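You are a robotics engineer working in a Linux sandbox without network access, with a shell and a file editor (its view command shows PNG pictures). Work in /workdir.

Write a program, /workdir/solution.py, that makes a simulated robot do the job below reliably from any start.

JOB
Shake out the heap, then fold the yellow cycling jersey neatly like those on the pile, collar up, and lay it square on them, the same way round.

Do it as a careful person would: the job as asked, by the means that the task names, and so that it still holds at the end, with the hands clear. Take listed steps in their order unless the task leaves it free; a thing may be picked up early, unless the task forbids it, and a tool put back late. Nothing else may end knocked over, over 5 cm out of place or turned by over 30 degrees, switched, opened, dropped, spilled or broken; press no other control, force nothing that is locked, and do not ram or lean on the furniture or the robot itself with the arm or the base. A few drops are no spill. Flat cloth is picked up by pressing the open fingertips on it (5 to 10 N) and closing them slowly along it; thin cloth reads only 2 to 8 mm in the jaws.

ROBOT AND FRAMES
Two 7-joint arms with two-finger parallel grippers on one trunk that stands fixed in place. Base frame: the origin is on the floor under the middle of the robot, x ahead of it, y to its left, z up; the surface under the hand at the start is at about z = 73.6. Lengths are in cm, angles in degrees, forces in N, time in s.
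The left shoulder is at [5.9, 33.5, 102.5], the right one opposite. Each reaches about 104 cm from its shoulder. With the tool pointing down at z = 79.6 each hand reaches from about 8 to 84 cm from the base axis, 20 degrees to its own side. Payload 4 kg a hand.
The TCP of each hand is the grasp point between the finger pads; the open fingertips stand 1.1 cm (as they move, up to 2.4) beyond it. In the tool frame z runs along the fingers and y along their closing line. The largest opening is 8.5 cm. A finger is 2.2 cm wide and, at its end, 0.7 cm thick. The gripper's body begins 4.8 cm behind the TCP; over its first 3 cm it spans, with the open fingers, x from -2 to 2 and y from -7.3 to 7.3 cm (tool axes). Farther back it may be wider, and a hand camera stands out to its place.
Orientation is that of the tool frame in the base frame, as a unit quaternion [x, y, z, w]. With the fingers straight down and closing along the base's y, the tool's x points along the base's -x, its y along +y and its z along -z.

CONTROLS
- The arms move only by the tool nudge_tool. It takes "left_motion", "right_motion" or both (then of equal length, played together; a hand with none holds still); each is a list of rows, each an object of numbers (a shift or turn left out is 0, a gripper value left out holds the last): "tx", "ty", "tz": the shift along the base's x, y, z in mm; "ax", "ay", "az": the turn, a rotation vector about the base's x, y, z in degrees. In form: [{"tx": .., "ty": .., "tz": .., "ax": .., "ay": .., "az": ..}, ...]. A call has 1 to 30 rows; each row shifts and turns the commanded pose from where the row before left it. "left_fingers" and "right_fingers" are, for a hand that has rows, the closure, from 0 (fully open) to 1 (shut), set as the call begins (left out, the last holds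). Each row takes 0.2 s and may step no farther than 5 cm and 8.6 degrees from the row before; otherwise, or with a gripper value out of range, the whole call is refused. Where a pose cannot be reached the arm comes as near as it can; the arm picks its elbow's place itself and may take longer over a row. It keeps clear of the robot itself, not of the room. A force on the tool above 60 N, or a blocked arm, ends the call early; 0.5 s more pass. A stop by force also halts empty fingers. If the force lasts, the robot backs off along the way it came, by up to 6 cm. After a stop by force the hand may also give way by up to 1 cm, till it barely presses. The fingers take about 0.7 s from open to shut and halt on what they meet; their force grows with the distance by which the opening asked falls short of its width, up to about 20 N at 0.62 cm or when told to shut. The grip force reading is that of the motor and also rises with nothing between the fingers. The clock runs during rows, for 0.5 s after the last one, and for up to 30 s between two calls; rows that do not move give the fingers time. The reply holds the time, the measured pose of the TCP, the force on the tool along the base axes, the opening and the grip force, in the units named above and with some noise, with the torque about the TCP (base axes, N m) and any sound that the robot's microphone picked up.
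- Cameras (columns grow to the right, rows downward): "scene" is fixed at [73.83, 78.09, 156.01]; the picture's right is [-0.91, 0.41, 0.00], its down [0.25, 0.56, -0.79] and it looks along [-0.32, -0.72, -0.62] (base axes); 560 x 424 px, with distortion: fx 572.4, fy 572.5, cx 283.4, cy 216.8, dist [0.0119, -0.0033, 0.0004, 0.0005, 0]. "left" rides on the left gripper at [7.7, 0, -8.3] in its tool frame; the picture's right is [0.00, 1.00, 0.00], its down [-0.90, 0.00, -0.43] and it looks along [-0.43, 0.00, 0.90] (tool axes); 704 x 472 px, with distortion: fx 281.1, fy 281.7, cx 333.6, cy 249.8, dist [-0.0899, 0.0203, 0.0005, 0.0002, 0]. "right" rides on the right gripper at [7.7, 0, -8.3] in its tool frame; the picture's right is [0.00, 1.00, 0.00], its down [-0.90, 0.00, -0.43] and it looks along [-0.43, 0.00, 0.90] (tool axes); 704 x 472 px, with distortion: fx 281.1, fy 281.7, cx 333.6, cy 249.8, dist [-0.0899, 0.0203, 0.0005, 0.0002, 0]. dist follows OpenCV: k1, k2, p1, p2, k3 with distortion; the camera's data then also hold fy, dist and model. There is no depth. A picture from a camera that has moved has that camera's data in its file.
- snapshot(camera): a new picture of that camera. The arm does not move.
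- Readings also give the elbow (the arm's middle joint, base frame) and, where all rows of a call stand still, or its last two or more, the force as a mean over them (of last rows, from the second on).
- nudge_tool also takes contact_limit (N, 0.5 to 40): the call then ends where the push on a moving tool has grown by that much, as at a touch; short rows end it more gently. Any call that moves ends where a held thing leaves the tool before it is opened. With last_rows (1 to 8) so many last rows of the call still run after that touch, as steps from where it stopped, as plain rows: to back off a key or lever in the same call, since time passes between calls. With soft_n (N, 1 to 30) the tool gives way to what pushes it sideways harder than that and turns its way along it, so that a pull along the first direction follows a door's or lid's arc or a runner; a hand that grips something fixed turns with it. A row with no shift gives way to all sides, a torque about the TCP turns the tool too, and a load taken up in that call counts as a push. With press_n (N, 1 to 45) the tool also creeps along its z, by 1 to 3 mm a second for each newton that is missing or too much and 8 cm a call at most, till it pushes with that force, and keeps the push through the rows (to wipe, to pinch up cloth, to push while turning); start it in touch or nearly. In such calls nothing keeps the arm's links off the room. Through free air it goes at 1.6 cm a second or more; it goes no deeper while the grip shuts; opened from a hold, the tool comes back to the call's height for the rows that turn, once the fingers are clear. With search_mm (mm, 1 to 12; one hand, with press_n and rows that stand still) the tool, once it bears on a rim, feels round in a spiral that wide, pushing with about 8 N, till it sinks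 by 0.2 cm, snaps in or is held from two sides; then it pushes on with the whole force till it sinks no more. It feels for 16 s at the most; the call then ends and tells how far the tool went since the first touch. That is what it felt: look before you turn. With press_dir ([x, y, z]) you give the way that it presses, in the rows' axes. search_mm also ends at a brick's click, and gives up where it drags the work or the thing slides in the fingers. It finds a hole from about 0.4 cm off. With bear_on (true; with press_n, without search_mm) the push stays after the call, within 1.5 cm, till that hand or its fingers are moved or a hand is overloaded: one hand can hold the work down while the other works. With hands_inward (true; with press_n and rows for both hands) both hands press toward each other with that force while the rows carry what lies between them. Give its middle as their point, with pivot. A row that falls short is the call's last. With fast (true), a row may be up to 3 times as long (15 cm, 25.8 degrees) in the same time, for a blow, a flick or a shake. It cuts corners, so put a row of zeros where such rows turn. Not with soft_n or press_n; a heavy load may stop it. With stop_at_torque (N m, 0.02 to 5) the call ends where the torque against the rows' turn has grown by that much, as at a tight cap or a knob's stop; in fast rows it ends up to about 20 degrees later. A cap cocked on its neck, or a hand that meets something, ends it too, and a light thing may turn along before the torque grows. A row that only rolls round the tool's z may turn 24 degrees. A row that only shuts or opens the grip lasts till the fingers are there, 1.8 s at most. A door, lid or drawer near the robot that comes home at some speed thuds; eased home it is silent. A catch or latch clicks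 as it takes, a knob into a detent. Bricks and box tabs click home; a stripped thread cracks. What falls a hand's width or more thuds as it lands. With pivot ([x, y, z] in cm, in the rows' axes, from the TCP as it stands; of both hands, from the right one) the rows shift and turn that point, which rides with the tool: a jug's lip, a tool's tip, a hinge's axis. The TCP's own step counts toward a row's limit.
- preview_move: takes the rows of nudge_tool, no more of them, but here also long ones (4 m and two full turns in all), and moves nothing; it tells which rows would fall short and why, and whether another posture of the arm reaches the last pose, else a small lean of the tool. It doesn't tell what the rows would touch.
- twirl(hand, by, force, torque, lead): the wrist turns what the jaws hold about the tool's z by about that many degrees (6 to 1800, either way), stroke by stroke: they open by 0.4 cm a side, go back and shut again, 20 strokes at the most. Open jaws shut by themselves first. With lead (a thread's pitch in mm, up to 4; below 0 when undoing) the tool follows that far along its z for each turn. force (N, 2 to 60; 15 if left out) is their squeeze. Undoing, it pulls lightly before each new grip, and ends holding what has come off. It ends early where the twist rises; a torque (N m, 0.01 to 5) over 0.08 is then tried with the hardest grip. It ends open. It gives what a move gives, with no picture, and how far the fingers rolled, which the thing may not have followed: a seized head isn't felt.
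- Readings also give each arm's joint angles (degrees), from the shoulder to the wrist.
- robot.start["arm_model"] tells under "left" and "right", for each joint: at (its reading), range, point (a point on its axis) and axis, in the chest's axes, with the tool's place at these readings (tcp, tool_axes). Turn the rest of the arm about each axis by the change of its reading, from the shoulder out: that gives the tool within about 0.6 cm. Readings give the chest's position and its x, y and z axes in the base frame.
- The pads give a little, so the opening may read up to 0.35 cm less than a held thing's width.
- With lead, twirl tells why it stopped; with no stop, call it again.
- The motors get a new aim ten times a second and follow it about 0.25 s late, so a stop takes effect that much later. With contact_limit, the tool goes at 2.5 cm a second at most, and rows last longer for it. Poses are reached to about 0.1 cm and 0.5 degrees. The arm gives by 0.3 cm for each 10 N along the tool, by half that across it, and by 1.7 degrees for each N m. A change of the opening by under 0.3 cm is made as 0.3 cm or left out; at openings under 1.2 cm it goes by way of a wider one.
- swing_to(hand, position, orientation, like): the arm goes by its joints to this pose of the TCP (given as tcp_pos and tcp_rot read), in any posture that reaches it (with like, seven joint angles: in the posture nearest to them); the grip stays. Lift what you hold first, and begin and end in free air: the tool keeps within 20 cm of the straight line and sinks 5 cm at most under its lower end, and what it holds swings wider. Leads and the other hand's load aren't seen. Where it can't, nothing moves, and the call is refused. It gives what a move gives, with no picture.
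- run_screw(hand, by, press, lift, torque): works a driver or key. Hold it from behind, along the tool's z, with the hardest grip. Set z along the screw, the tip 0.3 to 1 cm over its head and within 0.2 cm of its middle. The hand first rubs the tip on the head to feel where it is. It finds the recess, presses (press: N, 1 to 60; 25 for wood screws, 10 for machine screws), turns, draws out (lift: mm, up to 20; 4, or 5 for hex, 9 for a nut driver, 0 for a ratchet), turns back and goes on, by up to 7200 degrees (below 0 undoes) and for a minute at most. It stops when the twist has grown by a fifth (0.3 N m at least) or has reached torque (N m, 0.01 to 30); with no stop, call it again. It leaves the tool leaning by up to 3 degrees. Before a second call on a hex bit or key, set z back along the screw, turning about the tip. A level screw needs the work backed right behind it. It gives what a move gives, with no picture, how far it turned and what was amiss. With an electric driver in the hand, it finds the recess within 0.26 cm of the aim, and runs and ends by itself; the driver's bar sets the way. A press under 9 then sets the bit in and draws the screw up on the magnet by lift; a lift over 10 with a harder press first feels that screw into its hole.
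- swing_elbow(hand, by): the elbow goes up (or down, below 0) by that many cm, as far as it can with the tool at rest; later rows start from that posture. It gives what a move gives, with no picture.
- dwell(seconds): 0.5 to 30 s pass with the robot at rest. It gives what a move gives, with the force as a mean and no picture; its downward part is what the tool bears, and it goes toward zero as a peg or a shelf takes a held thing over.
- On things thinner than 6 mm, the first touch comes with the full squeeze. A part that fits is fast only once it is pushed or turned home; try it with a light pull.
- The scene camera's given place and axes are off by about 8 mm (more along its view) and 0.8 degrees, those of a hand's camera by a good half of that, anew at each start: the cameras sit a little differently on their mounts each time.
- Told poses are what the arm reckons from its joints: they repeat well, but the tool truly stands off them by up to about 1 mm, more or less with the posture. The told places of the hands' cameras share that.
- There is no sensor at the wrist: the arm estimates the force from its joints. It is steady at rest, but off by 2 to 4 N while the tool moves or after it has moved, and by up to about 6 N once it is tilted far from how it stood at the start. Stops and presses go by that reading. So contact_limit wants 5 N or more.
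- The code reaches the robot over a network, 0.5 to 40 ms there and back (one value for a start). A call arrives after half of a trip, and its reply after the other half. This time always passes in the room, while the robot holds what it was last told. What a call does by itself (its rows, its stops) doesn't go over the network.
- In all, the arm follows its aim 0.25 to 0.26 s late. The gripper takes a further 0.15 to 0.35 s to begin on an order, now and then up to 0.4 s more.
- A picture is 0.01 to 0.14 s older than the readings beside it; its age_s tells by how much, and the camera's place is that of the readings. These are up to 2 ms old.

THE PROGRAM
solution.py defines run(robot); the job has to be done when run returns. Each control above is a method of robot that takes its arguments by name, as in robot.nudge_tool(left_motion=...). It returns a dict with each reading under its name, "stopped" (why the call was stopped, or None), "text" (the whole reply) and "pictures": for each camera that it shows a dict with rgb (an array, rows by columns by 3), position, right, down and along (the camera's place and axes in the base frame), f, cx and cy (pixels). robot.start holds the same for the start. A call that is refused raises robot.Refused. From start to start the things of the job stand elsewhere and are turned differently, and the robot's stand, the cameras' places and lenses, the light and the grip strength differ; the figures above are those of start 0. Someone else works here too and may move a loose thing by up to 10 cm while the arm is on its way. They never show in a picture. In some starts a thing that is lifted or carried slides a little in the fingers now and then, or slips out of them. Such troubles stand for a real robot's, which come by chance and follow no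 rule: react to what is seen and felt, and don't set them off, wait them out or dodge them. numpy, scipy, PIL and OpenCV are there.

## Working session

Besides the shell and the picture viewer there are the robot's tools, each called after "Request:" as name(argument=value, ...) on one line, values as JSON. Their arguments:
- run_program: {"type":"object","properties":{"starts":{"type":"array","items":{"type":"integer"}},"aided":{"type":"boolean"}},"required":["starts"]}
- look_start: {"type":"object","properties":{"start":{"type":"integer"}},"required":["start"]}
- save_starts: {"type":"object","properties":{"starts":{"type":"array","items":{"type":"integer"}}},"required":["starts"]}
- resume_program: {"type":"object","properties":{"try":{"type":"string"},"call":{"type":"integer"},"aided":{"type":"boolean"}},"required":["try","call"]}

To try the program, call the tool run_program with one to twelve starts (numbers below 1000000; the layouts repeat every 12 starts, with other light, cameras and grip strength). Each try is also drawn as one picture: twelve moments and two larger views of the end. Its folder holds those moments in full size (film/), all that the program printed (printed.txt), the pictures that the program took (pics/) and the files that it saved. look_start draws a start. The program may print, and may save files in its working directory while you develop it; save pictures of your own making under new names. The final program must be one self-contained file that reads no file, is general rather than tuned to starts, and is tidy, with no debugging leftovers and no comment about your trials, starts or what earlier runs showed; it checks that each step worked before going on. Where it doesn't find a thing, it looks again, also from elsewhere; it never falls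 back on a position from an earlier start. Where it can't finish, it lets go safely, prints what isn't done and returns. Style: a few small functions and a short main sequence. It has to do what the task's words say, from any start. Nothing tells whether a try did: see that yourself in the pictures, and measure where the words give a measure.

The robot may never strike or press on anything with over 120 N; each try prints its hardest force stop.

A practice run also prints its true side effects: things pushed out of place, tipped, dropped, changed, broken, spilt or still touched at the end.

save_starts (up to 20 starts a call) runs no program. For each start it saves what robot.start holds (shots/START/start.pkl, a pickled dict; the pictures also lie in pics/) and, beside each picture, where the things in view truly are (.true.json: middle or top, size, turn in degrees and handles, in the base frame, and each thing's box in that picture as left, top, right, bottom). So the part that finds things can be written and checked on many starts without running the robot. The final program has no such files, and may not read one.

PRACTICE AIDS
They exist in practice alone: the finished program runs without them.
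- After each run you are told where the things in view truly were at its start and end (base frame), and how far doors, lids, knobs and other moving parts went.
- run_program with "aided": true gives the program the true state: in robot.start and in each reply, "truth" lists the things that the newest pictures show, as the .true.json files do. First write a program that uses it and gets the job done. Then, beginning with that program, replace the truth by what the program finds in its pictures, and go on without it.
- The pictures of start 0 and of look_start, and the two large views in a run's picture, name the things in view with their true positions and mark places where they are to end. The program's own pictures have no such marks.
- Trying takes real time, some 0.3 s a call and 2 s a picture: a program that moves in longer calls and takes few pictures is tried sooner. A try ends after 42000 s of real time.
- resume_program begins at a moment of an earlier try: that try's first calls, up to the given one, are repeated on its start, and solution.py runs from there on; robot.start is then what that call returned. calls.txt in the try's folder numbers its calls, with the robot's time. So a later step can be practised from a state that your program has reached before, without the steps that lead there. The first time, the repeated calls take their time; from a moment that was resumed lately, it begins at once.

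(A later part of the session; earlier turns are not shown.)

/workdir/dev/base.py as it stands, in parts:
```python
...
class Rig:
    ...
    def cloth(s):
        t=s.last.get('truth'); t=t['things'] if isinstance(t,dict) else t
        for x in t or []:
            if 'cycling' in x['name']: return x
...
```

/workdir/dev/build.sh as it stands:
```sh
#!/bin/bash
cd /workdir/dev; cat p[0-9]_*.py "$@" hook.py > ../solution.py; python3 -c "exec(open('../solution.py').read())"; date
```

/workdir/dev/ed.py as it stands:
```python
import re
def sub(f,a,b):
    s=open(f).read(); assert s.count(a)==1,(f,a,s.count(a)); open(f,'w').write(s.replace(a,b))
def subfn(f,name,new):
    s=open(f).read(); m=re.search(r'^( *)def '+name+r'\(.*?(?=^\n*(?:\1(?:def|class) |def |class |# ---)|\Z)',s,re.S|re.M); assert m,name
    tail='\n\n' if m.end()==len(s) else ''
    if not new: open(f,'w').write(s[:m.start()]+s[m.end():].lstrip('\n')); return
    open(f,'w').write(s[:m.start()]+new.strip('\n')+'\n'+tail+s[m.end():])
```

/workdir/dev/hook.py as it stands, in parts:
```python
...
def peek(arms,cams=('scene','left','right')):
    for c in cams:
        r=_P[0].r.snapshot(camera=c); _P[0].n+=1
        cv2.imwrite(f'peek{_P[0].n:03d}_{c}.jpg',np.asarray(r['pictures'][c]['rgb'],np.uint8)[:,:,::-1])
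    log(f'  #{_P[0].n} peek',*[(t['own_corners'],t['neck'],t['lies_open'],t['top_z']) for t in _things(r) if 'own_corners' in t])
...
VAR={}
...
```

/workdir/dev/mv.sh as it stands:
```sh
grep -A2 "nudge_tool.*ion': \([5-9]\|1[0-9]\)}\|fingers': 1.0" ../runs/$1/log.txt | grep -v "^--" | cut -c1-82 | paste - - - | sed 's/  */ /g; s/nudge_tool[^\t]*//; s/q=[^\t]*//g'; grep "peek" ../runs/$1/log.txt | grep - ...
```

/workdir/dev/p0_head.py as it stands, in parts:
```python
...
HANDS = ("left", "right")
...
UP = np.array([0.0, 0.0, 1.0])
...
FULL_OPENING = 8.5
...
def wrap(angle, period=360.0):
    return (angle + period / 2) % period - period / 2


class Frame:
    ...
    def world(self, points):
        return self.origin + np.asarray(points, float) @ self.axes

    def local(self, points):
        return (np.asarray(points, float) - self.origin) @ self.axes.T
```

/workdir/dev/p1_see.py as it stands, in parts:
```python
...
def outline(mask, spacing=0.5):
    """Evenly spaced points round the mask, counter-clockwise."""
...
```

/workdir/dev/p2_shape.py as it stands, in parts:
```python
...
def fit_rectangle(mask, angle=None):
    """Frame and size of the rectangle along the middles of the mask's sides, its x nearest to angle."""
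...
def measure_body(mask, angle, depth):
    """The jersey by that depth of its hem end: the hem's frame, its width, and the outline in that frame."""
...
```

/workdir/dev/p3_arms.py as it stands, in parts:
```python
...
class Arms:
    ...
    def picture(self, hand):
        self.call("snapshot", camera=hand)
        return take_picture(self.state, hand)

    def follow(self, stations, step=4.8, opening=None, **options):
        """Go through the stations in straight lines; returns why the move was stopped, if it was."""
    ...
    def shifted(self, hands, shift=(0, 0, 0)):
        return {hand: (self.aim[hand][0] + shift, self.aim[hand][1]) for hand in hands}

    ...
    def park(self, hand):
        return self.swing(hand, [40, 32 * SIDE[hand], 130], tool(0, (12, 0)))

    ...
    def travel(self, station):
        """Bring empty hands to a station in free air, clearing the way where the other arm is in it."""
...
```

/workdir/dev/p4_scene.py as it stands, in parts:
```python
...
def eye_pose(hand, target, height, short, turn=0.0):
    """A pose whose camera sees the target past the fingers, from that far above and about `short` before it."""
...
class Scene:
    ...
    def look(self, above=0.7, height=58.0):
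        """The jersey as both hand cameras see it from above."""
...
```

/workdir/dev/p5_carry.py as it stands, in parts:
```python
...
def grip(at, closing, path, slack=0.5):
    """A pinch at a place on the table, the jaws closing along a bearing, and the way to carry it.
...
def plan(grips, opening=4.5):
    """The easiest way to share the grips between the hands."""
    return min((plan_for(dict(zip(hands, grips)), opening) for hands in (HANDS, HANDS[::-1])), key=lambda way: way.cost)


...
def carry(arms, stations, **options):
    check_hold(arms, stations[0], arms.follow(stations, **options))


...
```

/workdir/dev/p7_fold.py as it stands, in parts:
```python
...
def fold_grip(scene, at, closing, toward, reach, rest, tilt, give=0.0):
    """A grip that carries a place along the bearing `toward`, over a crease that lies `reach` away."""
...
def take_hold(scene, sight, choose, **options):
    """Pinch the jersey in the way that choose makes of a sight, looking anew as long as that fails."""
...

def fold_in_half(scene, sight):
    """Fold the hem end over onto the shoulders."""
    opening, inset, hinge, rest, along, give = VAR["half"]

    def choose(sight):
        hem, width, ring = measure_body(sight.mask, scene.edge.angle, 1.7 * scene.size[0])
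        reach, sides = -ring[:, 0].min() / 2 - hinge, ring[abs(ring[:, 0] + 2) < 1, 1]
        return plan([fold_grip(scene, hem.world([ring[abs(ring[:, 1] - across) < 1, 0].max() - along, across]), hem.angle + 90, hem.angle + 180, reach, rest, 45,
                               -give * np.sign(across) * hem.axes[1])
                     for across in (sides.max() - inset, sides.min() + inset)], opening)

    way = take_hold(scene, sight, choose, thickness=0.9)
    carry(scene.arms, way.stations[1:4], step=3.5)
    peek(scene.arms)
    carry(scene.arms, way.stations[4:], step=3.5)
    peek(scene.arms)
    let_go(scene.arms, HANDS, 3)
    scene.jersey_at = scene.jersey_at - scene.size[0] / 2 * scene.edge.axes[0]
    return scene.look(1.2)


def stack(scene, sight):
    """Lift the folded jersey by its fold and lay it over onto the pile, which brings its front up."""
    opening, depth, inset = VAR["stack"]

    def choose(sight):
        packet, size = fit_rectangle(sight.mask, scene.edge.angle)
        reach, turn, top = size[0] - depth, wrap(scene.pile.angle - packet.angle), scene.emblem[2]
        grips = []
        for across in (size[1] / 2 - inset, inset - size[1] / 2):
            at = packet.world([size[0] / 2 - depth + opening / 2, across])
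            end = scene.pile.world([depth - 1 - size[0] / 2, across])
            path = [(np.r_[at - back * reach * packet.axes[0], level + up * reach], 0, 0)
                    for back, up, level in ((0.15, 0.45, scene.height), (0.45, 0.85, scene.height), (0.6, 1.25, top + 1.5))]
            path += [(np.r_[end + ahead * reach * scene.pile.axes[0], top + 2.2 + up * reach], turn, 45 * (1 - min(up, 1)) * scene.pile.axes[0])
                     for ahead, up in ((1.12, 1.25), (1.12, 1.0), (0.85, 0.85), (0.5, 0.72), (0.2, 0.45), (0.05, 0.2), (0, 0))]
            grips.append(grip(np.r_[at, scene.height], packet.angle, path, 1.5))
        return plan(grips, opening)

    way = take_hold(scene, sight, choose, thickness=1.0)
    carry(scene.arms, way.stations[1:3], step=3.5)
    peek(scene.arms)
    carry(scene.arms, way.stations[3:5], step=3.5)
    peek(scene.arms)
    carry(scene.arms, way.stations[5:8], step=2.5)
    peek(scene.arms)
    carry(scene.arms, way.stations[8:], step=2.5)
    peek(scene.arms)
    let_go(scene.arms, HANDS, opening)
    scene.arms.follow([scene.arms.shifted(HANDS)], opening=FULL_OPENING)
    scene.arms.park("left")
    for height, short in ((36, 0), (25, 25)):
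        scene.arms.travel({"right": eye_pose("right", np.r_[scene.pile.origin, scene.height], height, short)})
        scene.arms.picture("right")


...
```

```bash
cd /workdir/dev; S=300 python3 rep.py 012_start12 slr; ./mv.sh 012_start12
```

```text
 #179 [338s t=355.9] 	 left: [73.64, 25.02, 76.35] w=0.48 F=[-0.5, -3.8, 7.1] 	 right: [74.95, 6.82, 76.57] w=0.2 F=[-1.6, -2.1, 8.9] 
 #180 [366s t=358.6] 	 left: [51.15, 23.68, 91.91] w=0.44 F=[0.2, -1.4, 0.5] 	 right: [52.46, 5.64, 91.87] w=0.2 F=[0.2, -2.5, -0.7] 
 #184 [403s t=361.8] 	 left: [31.03, 21.74, 78.01] w=0.44 F=[2.4, 0.1, 2.1] 	 right: [30.66, 4.37, 77.41] w=0.2 F=[-1.3, -3.6, 1.3] 
 #201 [510s t=394.6] 	 left: [48.11, 23.75, 76.91] w=0.65 F=[-0.4, 0.6, 10.3] 	 right: [49.58, 6.34, 76.93] w=0.59 F=[-0.7, -1.6, 8.9] 
 #202 [536s t=396.3] 	 left: [39.27, 22.87, 91.8] w=0.59 F=[1.1, -2.1, 1.0] 	 right: [41.0, 4.87, 91.69] w=0.56 F=[2.3, 0.4, 0.6] 
 #206 [595s t=401.0] 	 left: [61.32, -12.14, 105.13] w=0.56 F=[0.1, -3.7, 0.6] 	 right: [63.03, -30.32, 105.18] w=0.56 F=[0.4, 0.7, 0.1] 
 #210 [627s t=403.5] 	 left: [49.95, -12.76, 95.33] w=0.56 F=[0.8, -2.6, 0.0] 	 right: [50.71, -30.96, 94.96] w=0.56 F=[0.1, 0.0, 0.2] 
 #214 [667s t=406.2] 	 left: [39.33, -13.1, 80.98] w=0.53 F=[-1.3, -2.4, 2.8] 	 right: [41.36, -31.04, 81.37] w=0.56 F=[-2.0, 0.7, 6.8] 
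  #183 peek ([[53.2, 21.6, 89.8], [53.0, 7.9, 89.4], [40.9, 6.7, 75.6], [39.9, 19.9, 76.1]], [28.3, 13.4, 73.8], 0.33, 91.2)
  #187 peek ([[32.0, 20.5, 76.2], [31.2, 6.5, 76.5], [39.6, 6.4, 74.7], [39.1, 19.9, 75.3]], [28.3, 13.4, 73.8], 0.26, 77.5)
  #205 peek ([[26.9, 18.9, 73.9], [28.9, 6.9, 73.8], [38.4, 6.1, 78.7], [36.8, 19.4, 79.9]], [29.9, 13.4, 73.7], 0.17, 91.3)
  #209 peek ([[63.4, -13.6, 80.1], [61.9, -32.6, 81.2], [62.5, -29.8, 89.9], [61.9, -15.0, 90.3]], [66.0, -20.7, 81.0], 0.09, 104.7)
  #213 peek ([[63.0, -13.8, 76.9], [60.5, -32.3, 75.2], [55.8, -30.1, 81.1], [55.2, -15.0, 81.4]], [63.7, -21.0, 75.3], 0.19, 94.5)
  #217 peek ([[61.6, -13.4, 78.2], [60.6, -32.9, 76.8], [53.0, -30.4, 78.9], [52.5, -15.2, 78.6]], [62.6, -21.3, 77.5], 0.29, 81.1)
```

View /workdir/tmp/a.png

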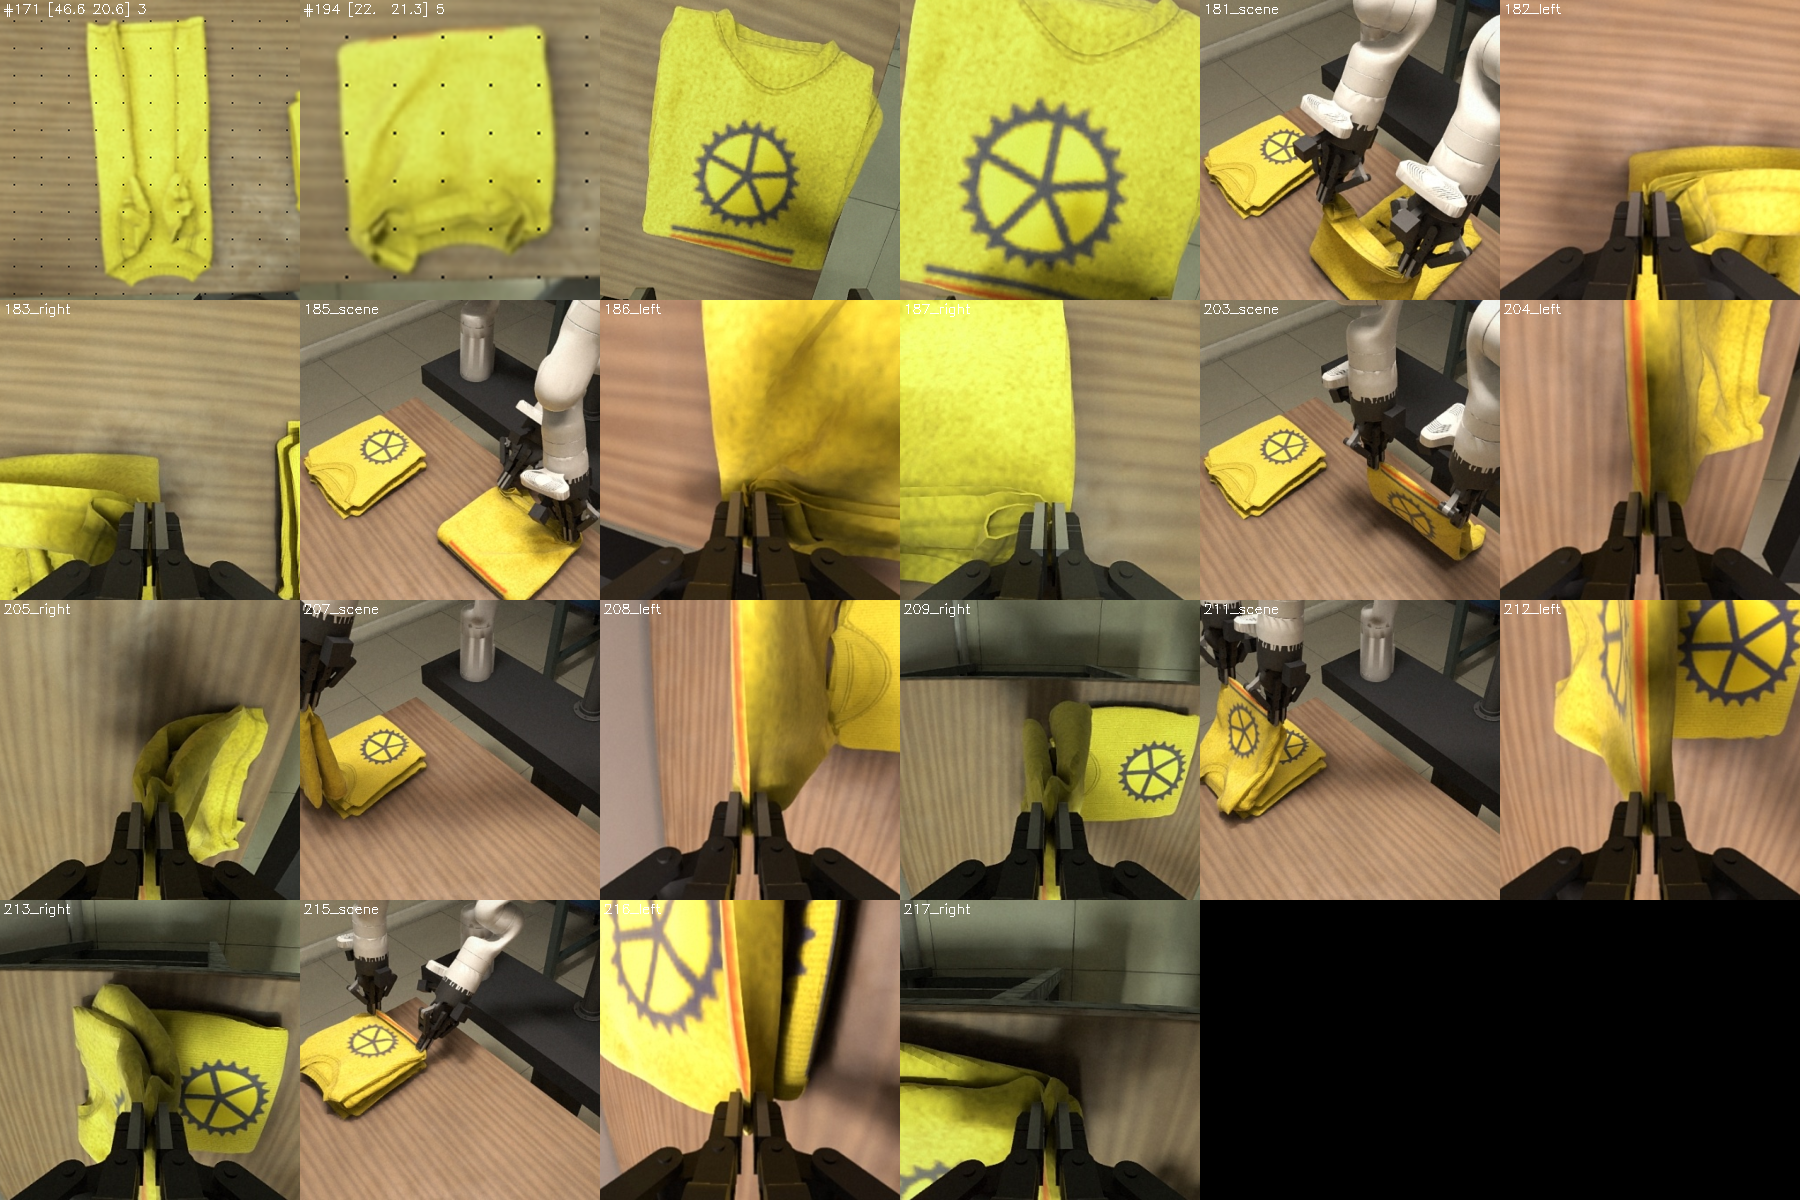

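```bash
cd /workdir/dev; cp p7_fold.py old_p7_ii.py; python3 - <<'E'
from ed import *
subfn('p5_carry.py','let_go','''
def let_go(arms, hands, opening=4.5, stroke=None):
    """Open the jaws, stroke the standing edge over if asked, and draw the hands off the cloth."""
    arms.follow([arms.shifted(hands)], opening=opening)
    if stroke is not None:
        arms.follow([arms.shifted(hands, np.r_[stroke, 0])], step=2)
    clear = {hand: (arms.aim[hand][0] - arms.aim[hand][1].apply(4 * UP), arms.aim[hand][1]) for hand in hands}
    arms.follow([clear, {hand: (position + 9 * UP, rotation) for hand, (position, rotation) in clear.items()}])
''')
subfn('p7_fold.py','fold_in_half','''
def fold_in_half(scene, sight):
    """Fold the collar end over onto the hem."""
    opening, depth, inset, rest, stroke, short = VAR["half"]

    def choose(sight):
        hem, width, ring = measure_body(sight.mask, scene.edge.angle, 1.7 * scene.size[0])
        length = -ring[:, 0].min()
        sides, grips = ring[abs(ring[:, 0] + length - 6) < 1, 1], []
        for across in (sides.max() - inset, sides.min() + inset):
            shoulder = ring[abs(ring[:, 1] - across) < 0.5, 0].min()
            grips.append(fold_grip(scene, hem.world([shoulder + depth - opening / 2, across]), hem.angle, hem.angle,
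                                   -length / 2 - shoulder - depth - short, rest, 30))
        return plan(grips, opening)

    way = take_hold(scene, sight, choose, thickness=0.9)
    peek(scene.arms)
    carry(scene.arms, way.stations[1:4], step=3.5)
    peek(scene.arms)
    carry(scene.arms, way.stations[4:], step=3.5)
    peek(scene.arms)
    let_go(scene.arms, HANDS, 2.5, stroke * scene.edge.axes[0])
    scene.jersey_at = scene.jersey_at + scene.size[0] / 2 * scene.edge.axes[0]
    return scene.look(1.2)
''')
subfn('p7_fold.py','stack','''
def stack(scene, sight):
    """Lift the folded jersey by the corners of its collar end and lay it on the pile."""
    opening, inset, depth, give = VAR["stack"]

    def choose(sight):
        packet, size = fit_rectangle(sight.mask, scene.edge.angle)
        reach, turn, top = size[0] - depth, wrap(scene.pile.angle - packet.angle), scene.emblem[2]
        ring, along, grips = packet.local(outline(sight.mask)), size[0] / 2 - depth, []
        sides = ring[abs(ring[:, 0] - along) < 1, 1]
        for across in (sides.max() - inset, sides.min() + inset):
            at, held = packet.world([along, across]), across - give * np.sign(across)
            path = [(np.r_[packet.world([along - back * reach, held]), level + up * reach], 0, 25 * packet.axes[0])
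                    for back, up, level in ((0.15, 0.45, scene.height), (0.45, 0.85, scene.height), (0.7, 1.25, top + 1.5))]
            path += [(np.r_[scene.pile.world([along - back * reach, held]), top + 1.0 + up * reach], turn, 25 * min(up, 1) * scene.pile.axes[0])
                     for back, up in ((1.1, 1.25), (1.1, 1.02), (0.85, 0.87), (0.5, 0.74), (0.2, 0.47), (0.05, 0.2), (0, 0))]
            grips.append(grip(np.r_[at, scene.height], packet.angle + 90, path, 1.5))
        return plan(grips, opening)

    way = take_hold(scene, sight, choose, thickness=1.0)
    peek(scene.arms)
    carry(scene.arms, way.stations[1:3], step=3.5)
    peek(scene.arms)
    carry(scene.arms, way.stations[3:5], step=3.5)
    peek(scene.arms)
    carry(scene.arms, way.stations[5:], step=2.5)
    peek(scene.arms)
    let_go(scene.arms, HANDS, opening)
    scene.arms.follow([scene.arms.shifted(HANDS)], opening=FULL_OPENING)
    scene.arms.park("left")
    for height, short in ((40, 0), (25, 25)):
        scene.arms.travel({"right": eye_pose("right", np.r_[scene.pile.origin, scene.height], height, short)})
        scene.arms.picture("right")
''')
E
cat > x2.py <<'E'
def variant(robot): return dict(ignore_moves=1,tries=2,half=(3.6,2.9,1.7,2.6,4,0.3),stack=(4.5,1.6,3.2,0.3))
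def body(scene):
    stack(scene, fold_in_half(scene, scene.look()))
E
python3 res.py x2.py 011_start12:166
```

```text
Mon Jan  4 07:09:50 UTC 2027
```

Request:
resume_program(try="011_start12", call=166, aided=true)

```text
start 12: the program ran to its end; ended at 422 s after 63 calls; force stops 0; side effects: none; picture: runs/013_start12/film.png
truly, at the start (base frame, cm): yellow cycling jersey middle [53.4, 10.8, 77.1], its own corners (two of the hem, then the upper outer ends) [[54.0, 4.3, 73.7], [50.9, 10.6, 73.7], [57.4, 20.7, 73.7], [57.8, 12.1, 73.7]], the middle of its top edge [55.9, 11.7, 81.2], 17% lying open; folded yellow jersey middle [50.5, -21.5, 76.7], turned -86.0 degrees; folded yellow jersey middle [51.4, -20.9, 74.6], turned -89.0 degrees
truly, at the end (base frame, cm): yellow cycling jersey middle [49.1, -22.0, 79.0], its own corners (two of the hem, then the upper outer ends) [[62.0, -15.2, 79.0], [61.2, -26.8, 79.0], [48.1, -31.8, 78.5], [46.3, -13.3, 78.6]], the middle of its top edge [58.8, -23.3, 78.3], 29% lying open; folded yellow jersey middle [50.5, -21.5, 76.7], turned -86.0 degrees; folded yellow jersey middle [51.4, -20.9, 74.6], turned -89.0 degrees
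```

```bash
cd /workdir/dev; S=300 python3 rep.py 013_start12 slr; ./mv.sh 013_start12
```

```text
 #179 [69s t=358.9] 	 left: [29.29, 21.78, 76.39] w=0.27 F=[1.1, -1.2, 8.2] 	 right: [30.52, 5.4, 76.48] w=0.27 F=[2.1, -0.5, 7.6] 
 #183 [95s t=361.2] 	 left: [48.65, 23.31, 90.91] w=0.27 F=[0.1, -2.2, -0.2] 	 right: [49.74, 5.98, 90.6] w=0.27 F=[0.2, 3.0, 1.0] 
 #187 [120s t=363.6] 	 left: [67.59, 24.16, 78.27] w=0.27 F=[0.0, -2.7, 0.6] 	 right: [67.87, 6.9, 78.22] w=0.27 F=[0.5, 0.8, 1.8] 
 #206 [284s t=398.4] 	 left: [70.15, 24.57, 76.69] w=0.68 F=[0.7, -4.4, 8.0] 	 right: [71.29, 6.76, 76.6] w=0.32 F=[-2.1, -1.4, 8.0] 
 #210 [323s t=400.3] 	 left: [59.67, 24.33, 92.4] w=0.65 F=[1.2, -4.6, -0.1] 	 right: [60.8, 5.78, 92.31] w=0.32 F=[-0.1, -0.6, -1.3] 
 #214 [410s t=404.6] 	 left: [35.13, -13.01, 105.24] w=0.65 F=[-0.4, -4.6, 1.1] 	 right: [35.92, -31.61, 105.09] w=0.32 F=[-0.4, -1.3, 0.0] 
 #218 [482s t=408.7] 	 left: [58.31, -12.32, 80.95] w=0.65 F=[0.7, -3.1, 8.2] 	 right: [59.23, -30.85, 80.59] w=0.32 F=[-2.7, 0.1, 12.3] 
  #182 peek ([[73.7, 21.8, 75.4], [74.2, 10.4, 74.9], [39.7, 6.5, 75.5], [38.7, 19.9, 76.1]], [28.4, 13.7, 74.1], 0.53, 77.5)
  #186 peek ([[73.5, 21.9, 75.4], [74.0, 10.4, 74.9], [52.8, 7.7, 75.6], [52.2, 20.4, 76.3]], [47.7, 14.2, 88.6], 0.35, 89.9)
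  #190 peek ([[73.4, 21.6, 75.5], [74.0, 10.4, 75.0], [59.6, 5.9, 74.4], [57.9, 22.8, 74.5]], [66.7, 15.3, 76.2], 0.29, 77.1)
  #209 peek ([[73.6, 21.7, 74.7], [73.9, 9.4, 75.3], [59.8, 5.8, 74.5], [58.2, 22.9, 74.5]], [71.4, 14.0, 74.2], 0.28, 77.3)
  #213 peek ([[64.6, 21.8, 90.8], [64.4, 8.2, 89.2], [59.0, 5.3, 80.2], [55.4, 22.7, 80.2]], [61.8, 13.5, 89.8], 0.16, 93.1)
  #217 peek ([[40.1, -15.5, 103.6], [39.5, -29.2, 102.0], [34.5, -32.0, 93.0], [31.3, -14.5, 92.8]], [37.0, -23.9, 102.6], 0.14, 106.0)
  #221 peek ([[61.9, -15.1, 79.1], [61.2, -28.1, 78.8], [48.2, -31.8, 78.5], [46.4, -13.3, 78.6]], [59.1, -23.1, 78.4], 0.28, 81.9)
```

View /workdir/tmp/a.png

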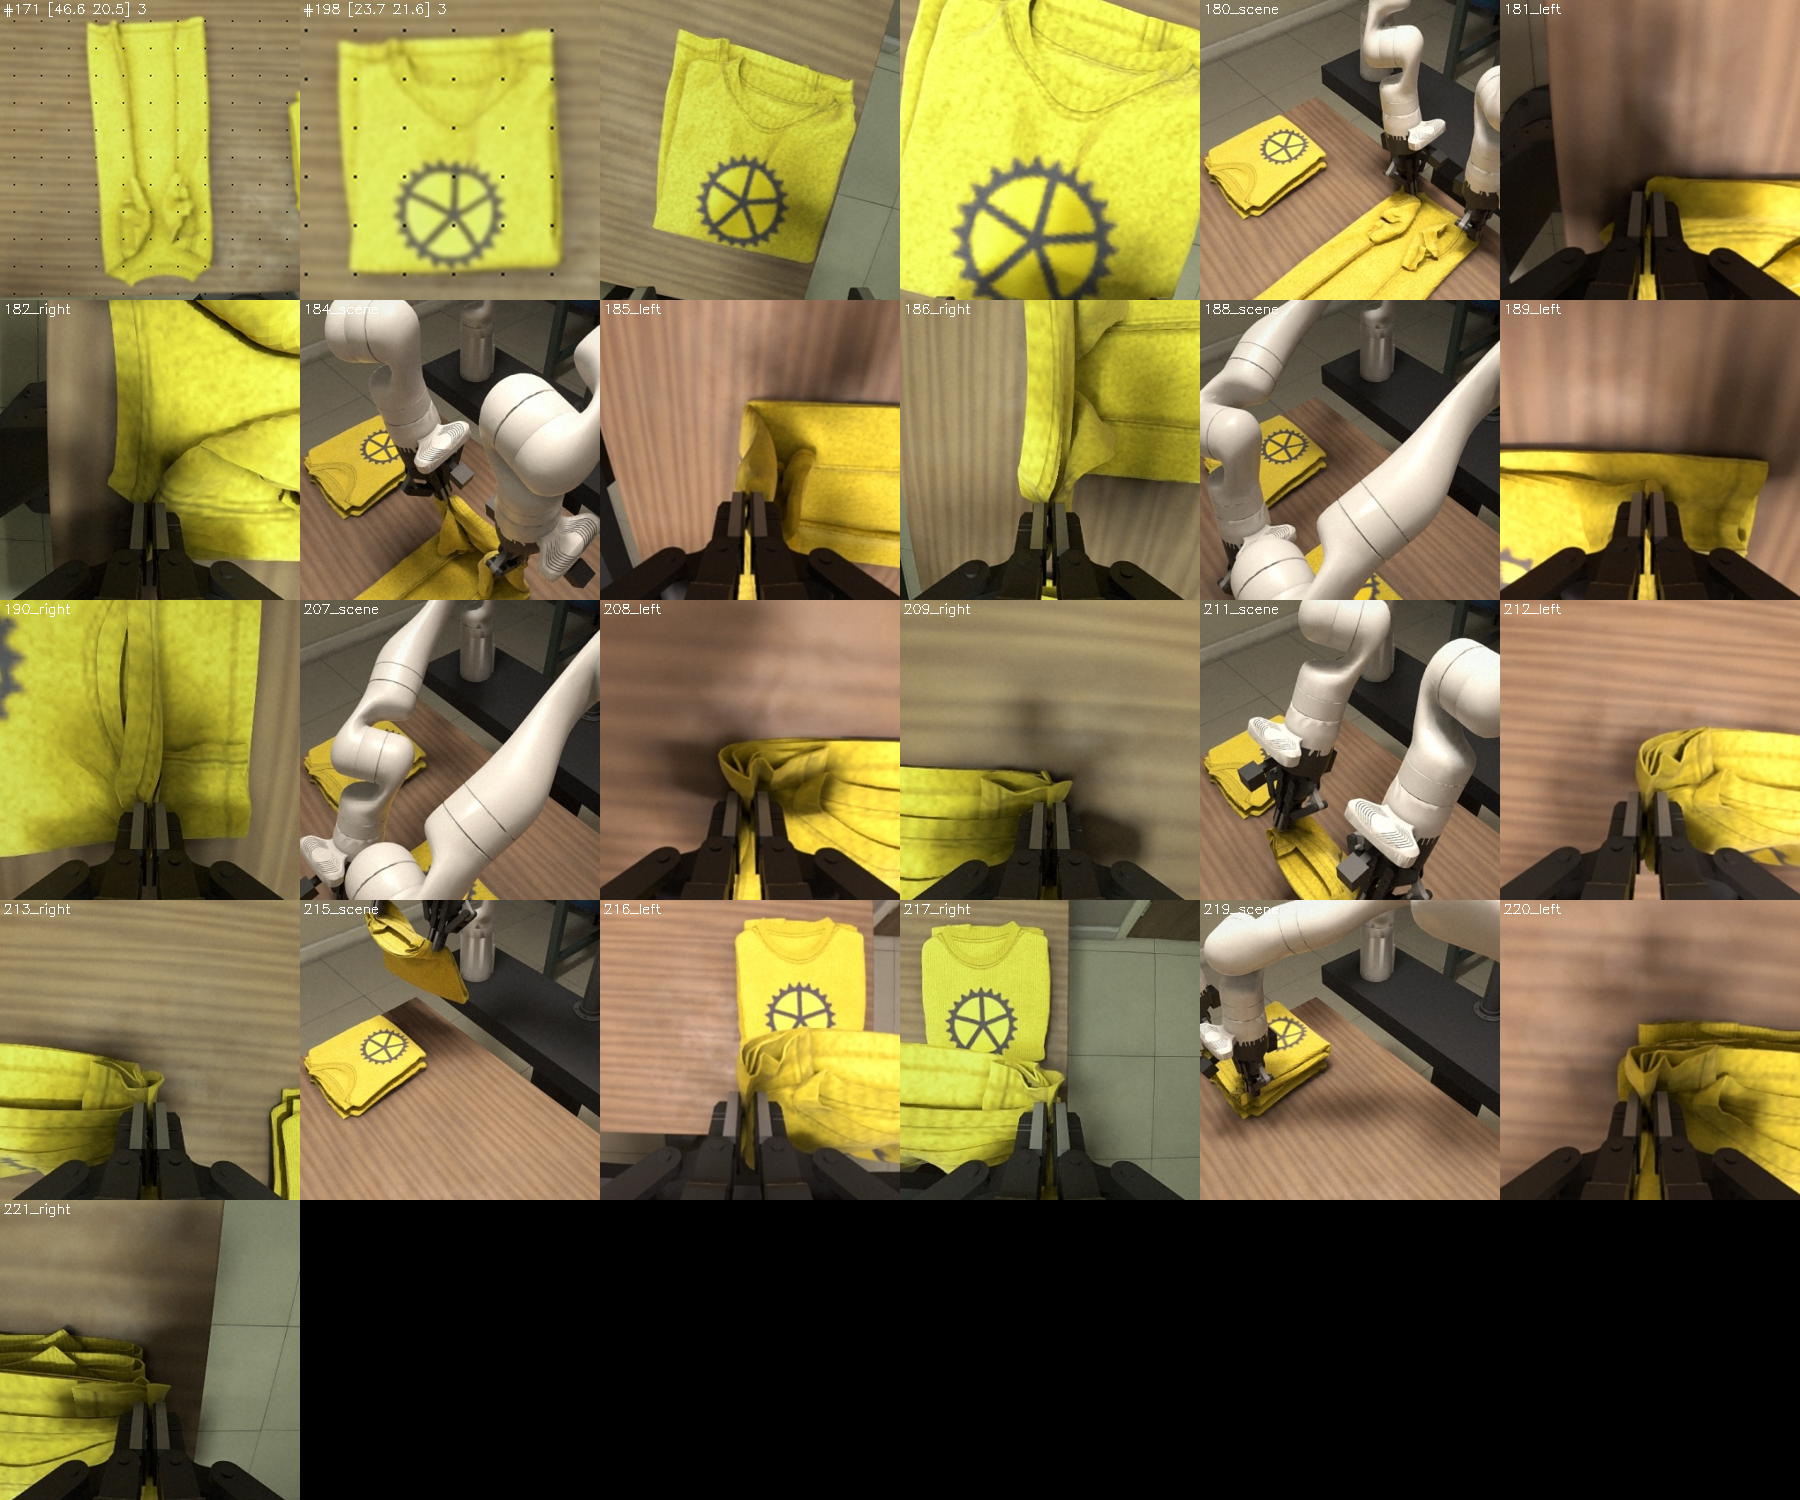

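```bash
cd /workdir/dev; ls -la; wc -l p*.py; cat p0_head.py p1_see.py
```

```text
total 176
drwxr-xr-x 2 agent agent 4096 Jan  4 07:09 .
drwxr-xr-x 8 agent agent 4096 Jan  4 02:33 ..
-rw-r--r-- 1 agent agent 2986 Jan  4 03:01 base.py
-rwxr-xr-x 1 agent agent  131 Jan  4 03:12 build.sh
-rw-r--r-- 1 agent agent 1156 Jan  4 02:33 cam.py
-rw-r--r-- 1 agent agent  498 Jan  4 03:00 data.py
-rw-r--r-- 1 agent agent  983 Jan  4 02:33 e1.py
-rw-r--r-- 1 agent agent 3561 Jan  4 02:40 e2.py
-rw-r--r-- 1 agent agent 2043 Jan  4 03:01 e3.py
-rw-r--r-- 1 agent agent  482 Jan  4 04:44 ed.py
-rw-r--r-- 1 agent agent 1436 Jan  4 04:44 fake.py
-rw-r--r-- 1 agent agent  985 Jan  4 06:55 fin.py
-rw-r--r-- 1 agent agent 2958 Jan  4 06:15 hook.py
-rw-r--r-- 1 agent agent 1206 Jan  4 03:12 lib.py
-rw-r--r-- 1 agent agent 1348 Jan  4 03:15 looks.py
-rwxr-xr-x 1 agent agent  313 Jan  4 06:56 mv.sh
-rw-r--r-- 1 agent agent 5131 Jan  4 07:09 old_p7_ii.py
-rw-r--r-- 1 agent agent 2131 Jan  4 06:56 p0_head.py
-rw-r--r-- 1 agent agent 6143 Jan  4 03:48 p1_see.py
-rw-r--r-- 1 agent agent 6113 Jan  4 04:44 p2_shape.py
-rw-r--r-- 1 agent agent 7187 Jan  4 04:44 p3_arms.py
-rw-r--r-- 1 agent agent 7821 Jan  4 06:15 p4_scene.py
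-rw-r--r-- 1 agent agent 5431 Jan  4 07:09 p5_carry.py
-rw-r--r-- 1 agent agent 6493 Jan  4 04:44 p6_spread.py
-rw-r--r-- 1 agent agent 5286 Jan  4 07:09 p7_fold.py
-rw-r--r-- 1 agent agent 1277 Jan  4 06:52 rep.py
-rw-r--r-- 1 agent agent 1330 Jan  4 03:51 res.py
-rw-r--r-- 1 agent agent  963 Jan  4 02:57 sheet.py
-rw-r--r-- 1 agent agent 1386 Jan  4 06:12 stages.py
-rw-r--r-- 1 agent agent 1257 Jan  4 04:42 t1.py
-rw-r--r-- 1 agent agent 1430 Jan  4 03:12 t_front.py
-rw-r--r-- 1 agent agent  655 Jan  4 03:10 t_seg.py
-rw-r--r-- 1 agent agent  256 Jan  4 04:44 v.py
-rw-r--r-- 1 agent agent 2771 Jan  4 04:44 which.py
-rw-r--r-- 1 agent agent 1023 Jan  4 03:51 x1.py
-rw-r--r-- 1 agent agent  178 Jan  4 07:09 x2.py
   77 p0_head.py
  120 p1_see.py
  122 p2_shape.py
  144 p3_arms.py
  140 p4_scene.py
  109 p5_carry.py
  122 p6_spread.py
  113 p7_fold.py
  947 total
"""Shake out a crumpled yellow jersey, fold it like those on the pile and lay it on them.

Lengths are in cm and angles in degrees, in the robot's base frame.
"""
from itertools import combinations, product
from types import SimpleNamespace

import cv2
import numpy as np
from scipy import ndimage
from scipy.optimize import least_squares
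from scipy.spatial import cKDTree
from scipy.spatial.distance import cdist
from scipy.spatial.transform import Rotation

HANDS = ("left", "right")
SIDE = {"left": 1.0, "right": -1.0}
UP = np.array([0.0, 0.0, 1.0])

UPPER_ARM, FOREARM, WRIST_TO_TCP = 42.1, 31.4, 31.0
SHOULDER = {hand: np.array([5.9, 33.5 * SIDE[hand], 102.5]) for hand in HANDS}
CAMERA_AT, VIEW_TILT = np.array([7.7, 0.0, -8.3]), 9.0
CAMERA_AXES = np.array([[0.0, 1.0, 0.0], [-0.9, 0.0, -0.43], [-0.43, 0.0, 0.9]])
FULL_OPENING = 8.5
PINCH_FORCE = 8.0
ROUGH_TABLE_HEIGHT = 74.0

CELL = 0.25
MAP_X, MAP_Y = np.arange(115, 10, -CELL), np.arange(115, -85, -CELL)
MAP = np.stack(np.meshgrid(MAP_X, MAP_Y, indexing="ij"), -1)


class Setback(Exception):
    """A step did not work; the jersey has to be looked at anew."""


class Unfinished(Exception):
    """The job cannot be finished."""


# ---------------------------------------------------------------- plane geometry

def norm(v):
    return np.linalg.norm(v, axis=-1)


def unit(v):
    v = np.asarray(v, float)
    return v / np.maximum(norm(v), 1e-9)[..., None]


def direction(angle):
    return np.stack([np.cos(np.radians(angle)), np.sin(np.radians(angle))], -1)


def bearing(v):
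    return np.degrees(np.arctan2(v[..., 1], v[..., 0]))


def wrap(angle, period=360.0):
    return (angle + period / 2) % period - period / 2


class Frame:
    """A place and heading on the table."""

    def __init__(self, origin, angle):
        self.origin, self.angle = np.asarray(origin, float), wrap(float(angle))
        self.axes = direction(np.array([angle, angle + 90.0]))

    def world(self, points):
        return self.origin + np.asarray(points, float) @ self.axes

    def local(self, points):
        return (np.asarray(points, float) - self.origin) @ self.axes.T


# ---------------------------------------------------------------- pictures to maps

def take_picture(reply, hand):
    """A hand camera's picture with its pose and lens."""
    shot = reply["pictures"][hand]
    return SimpleNamespace(
        hand=hand, rgb=np.asarray(shot["rgb"], np.uint8), position=np.asarray(shot["position"], float),
        axes=np.array([shot["right"], shot["down"], shot["along"]], float),
        focal=np.array([shot["f"], shot.get("fy", shot["f"])]), centre=np.array([shot["cx"], shot["cy"]]),
        dist=shot.get("dist", np.zeros(5)))


def project(picture, points, mount):
    """Pixels of points in space; mount holds the camera's shift and turn from its told pose."""
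    local = (points - picture.position) @ picture.axes.T - mount[:3]
    local = local @ Rotation.from_rotvec(mount[3:], degrees=True).as_matrix()
    flat = np.clip(local[..., :2] / np.maximum(local[..., 2:], 1e-3), -3, 3)
    k1, k2, p1, p2, k3 = picture.dist
    r2 = (flat ** 2).sum(-1, keepdims=True)
    gain = 1 + r2 * (k1 + r2 * (k2 + r2 * k3)) + 2 * (flat @ [p2, p1])[..., None]
    return (flat * gain + r2 * [p2, p1]) * picture.focal + picture.centre


def disc(radius):
    return cv2.getStructuringElement(cv2.MORPH_ELLIPSE, (2 * round(radius / CELL) + 1,) * 2)


def grow(mask, radius):
    """The mask widened by radius, or narrowed if that is negative."""
    change = cv2.dilate if radius > 0 else cv2.erode
    return change(mask.astype(np.uint8), disc(abs(radius))) > 0


def area(mask):
    return mask.sum() * CELL ** 2


def blobs(mask, least):
    """The connected parts of at least that area, largest first."""
    labels, _ = ndimage.label(mask)
    sizes = np.bincount(labels.ravel())[1:] * CELL ** 2
    return [labels == i + 1 for i in np.argsort(-sizes) if sizes[i] >= least]


def outline(mask, spacing=0.5):
    """Evenly spaced points round the mask, counter-clockwise."""
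    rings, _ = cv2.findContours(mask.astype(np.uint8), cv2.RETR_EXTERNAL, cv2.CHAIN_APPROX_NONE)
    ring = max(rings, key=len)[:, 0]
    points = ndimage.gaussian_filter1d(MAP[ring[:, 1], ring[:, 0]], 1.2, axis=0, mode="wrap")
    run = np.r_[0, np.cumsum(norm(np.diff(points, axis=0)))]
    return np.column_stack([np.interp(np.arange(0, run[-1], spacing), run, p) for p in points.T])


def top_view(picture, height, mount):
    """The picture as a map of the plane at that height: colours, what is in sight, cloth, print."""
    points = np.dstack([MAP, np.full(MAP.shape[:2], height)])
    pixels = project(picture, points, mount).astype(np.float32)
    rgb = cv2.remap(picture.rgb, pixels, None, cv2.INTER_LINEAR, borderMode=cv2.BORDER_REPLICATE)
    rays = (points - picture.position) @ picture.axes.T @ CAMERA_AXES
    at_jaws = CAMERA_AT + rays * ((CAMERA_AT[0] - 1.1) / np.maximum(-rays[..., :1], 1e-6))
    hidden = (at_jaws[..., 2] < 2.3) & ((abs(at_jaws[..., 1]) > 3.0) | (at_jaws[..., 2] < -2.6))
    seen = ((pixels > 1) & (pixels < np.array(picture.rgb.shape[1::-1]) - 2)).all(-1) & ~hidden
    rgb = cv2.GaussianBlur(rgb.astype(np.float32), (0, 0), 0.7) + 1
    cloth, ink, table = find_yellow(rgb, seen)
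    return SimpleNamespace(rgb=rgb, seen=seen, cloth=cloth, ink=ink, table=table)


def spread_over(values, mask, width):
    """The values inside the mask, smoothed and continued over the whole map."""
    weighted = np.dstack([values * mask[..., None], mask]).astype(np.float32)
    small = cv2.resize(weighted, None, fx=CELL, fy=CELL, interpolation=cv2.INTER_AREA)
    small = sum(cv2.GaussianBlur(small, (0, 0), width * 3 ** i) * 0.02 ** i for i in range(3))
    return cv2.resize(small[..., :-1] / (small[..., -1:] + 1e-12), mask.shape[::-1])


def solid(mask):
    """The mask without gaps, holes and specks."""
    mask = sum(blobs(mask, 3), np.zeros_like(mask))
    mask = ndimage.binary_fill_holes(grow(grow(mask, 0.5), -0.5))
    return sum(blobs(grow(grow(mask, -0.5), 0.5), 12), np.zeros_like(mask))


def brightest_yellow(rgb, seen):
    """The strongly yellow parts, cut at the level that gives them the sharpest rim."""
    red, green, blue = np.moveaxis(rgb, -1, 0)
    score = np.maximum(green - blue, 0) ** 2 / np.maximum(red, green)
    slope, inner = ndimage.gaussian_gradient_magnitude(score, 1.0), grow(seen, -1)
    masks = [solid(seen & (score > level)) for level in np.percentile(score[seen], 99.5) * np.arange(0.3, 0.85, 0.05)]
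    rims = [mask & inner & ~grow(mask, -CELL) for mask in masks]
    sharp = np.array([slope[rim].sum() / (rim.sum() + 1) for rim in rims])
    return masks[np.argmax(sharp >= 0.9 * sharp.max())]


def find_yellow(rgb, seen):
    """Masks of the cloth, of the grey print on it and of the table round it."""
    red, green, blue = np.moveaxis(rgb, -1, 0)
    colour = np.dstack([1 - blue / green, green / red, np.log(green)])
    sure = cloth = brightest_yellow(rgb, seen)
    ink = table = np.zeros_like(seen)
    for _ in range(2):
        clear = seen & ~grow(cloth, 1.5)
        around = clear & (ndimage.distance_transform_edt(~cloth) * CELL < 8)
        if not grow(cloth, -1).any() or not around.any():
            break
        table = clear & (abs(colour - np.median(colour[around], 0)) < [0.2, 0.1, 0.8]).all(-1)
        change = colour - spread_over(colour, table, 3)
        table &= (abs(change) < [0.1, 0.06, 0.6]).all(-1)
        change = colour - spread_over(colour, table, 3)
        usual = np.median(colour[cloth], 0)
        ink = seen & grow(grow(cloth, 2), -3) & (colour[..., 0] < 0.7 * usual[0]) & (colour[..., 2] < usual[2] - 0.1)
        inside, outside = change[grow(cloth & ~ink, -0.5)], change[around & table]
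        gap = inside.mean(0) - outside.mean(0)
        weights = np.linalg.solve(np.cov(inside.T) + np.cov(outside.T) + np.diag([2e-4, 4e-4, 2e-2]), gap)
        likeness = (change - outside.mean(0)) @ weights / (gap @ weights)
        glare = (change[..., 2] > max(0.3, 0.7 * gap[2])) & (change[..., 0] > -0.05) & (green - blue > 50)
        cloth = solid(seen & grow(sure, 6) & ((likeness > 0.5) | ink | glare))
        cloth = ndimage.binary_propagation(cloth & sure, mask=cloth)
    return cloth, ink & cloth, table
```

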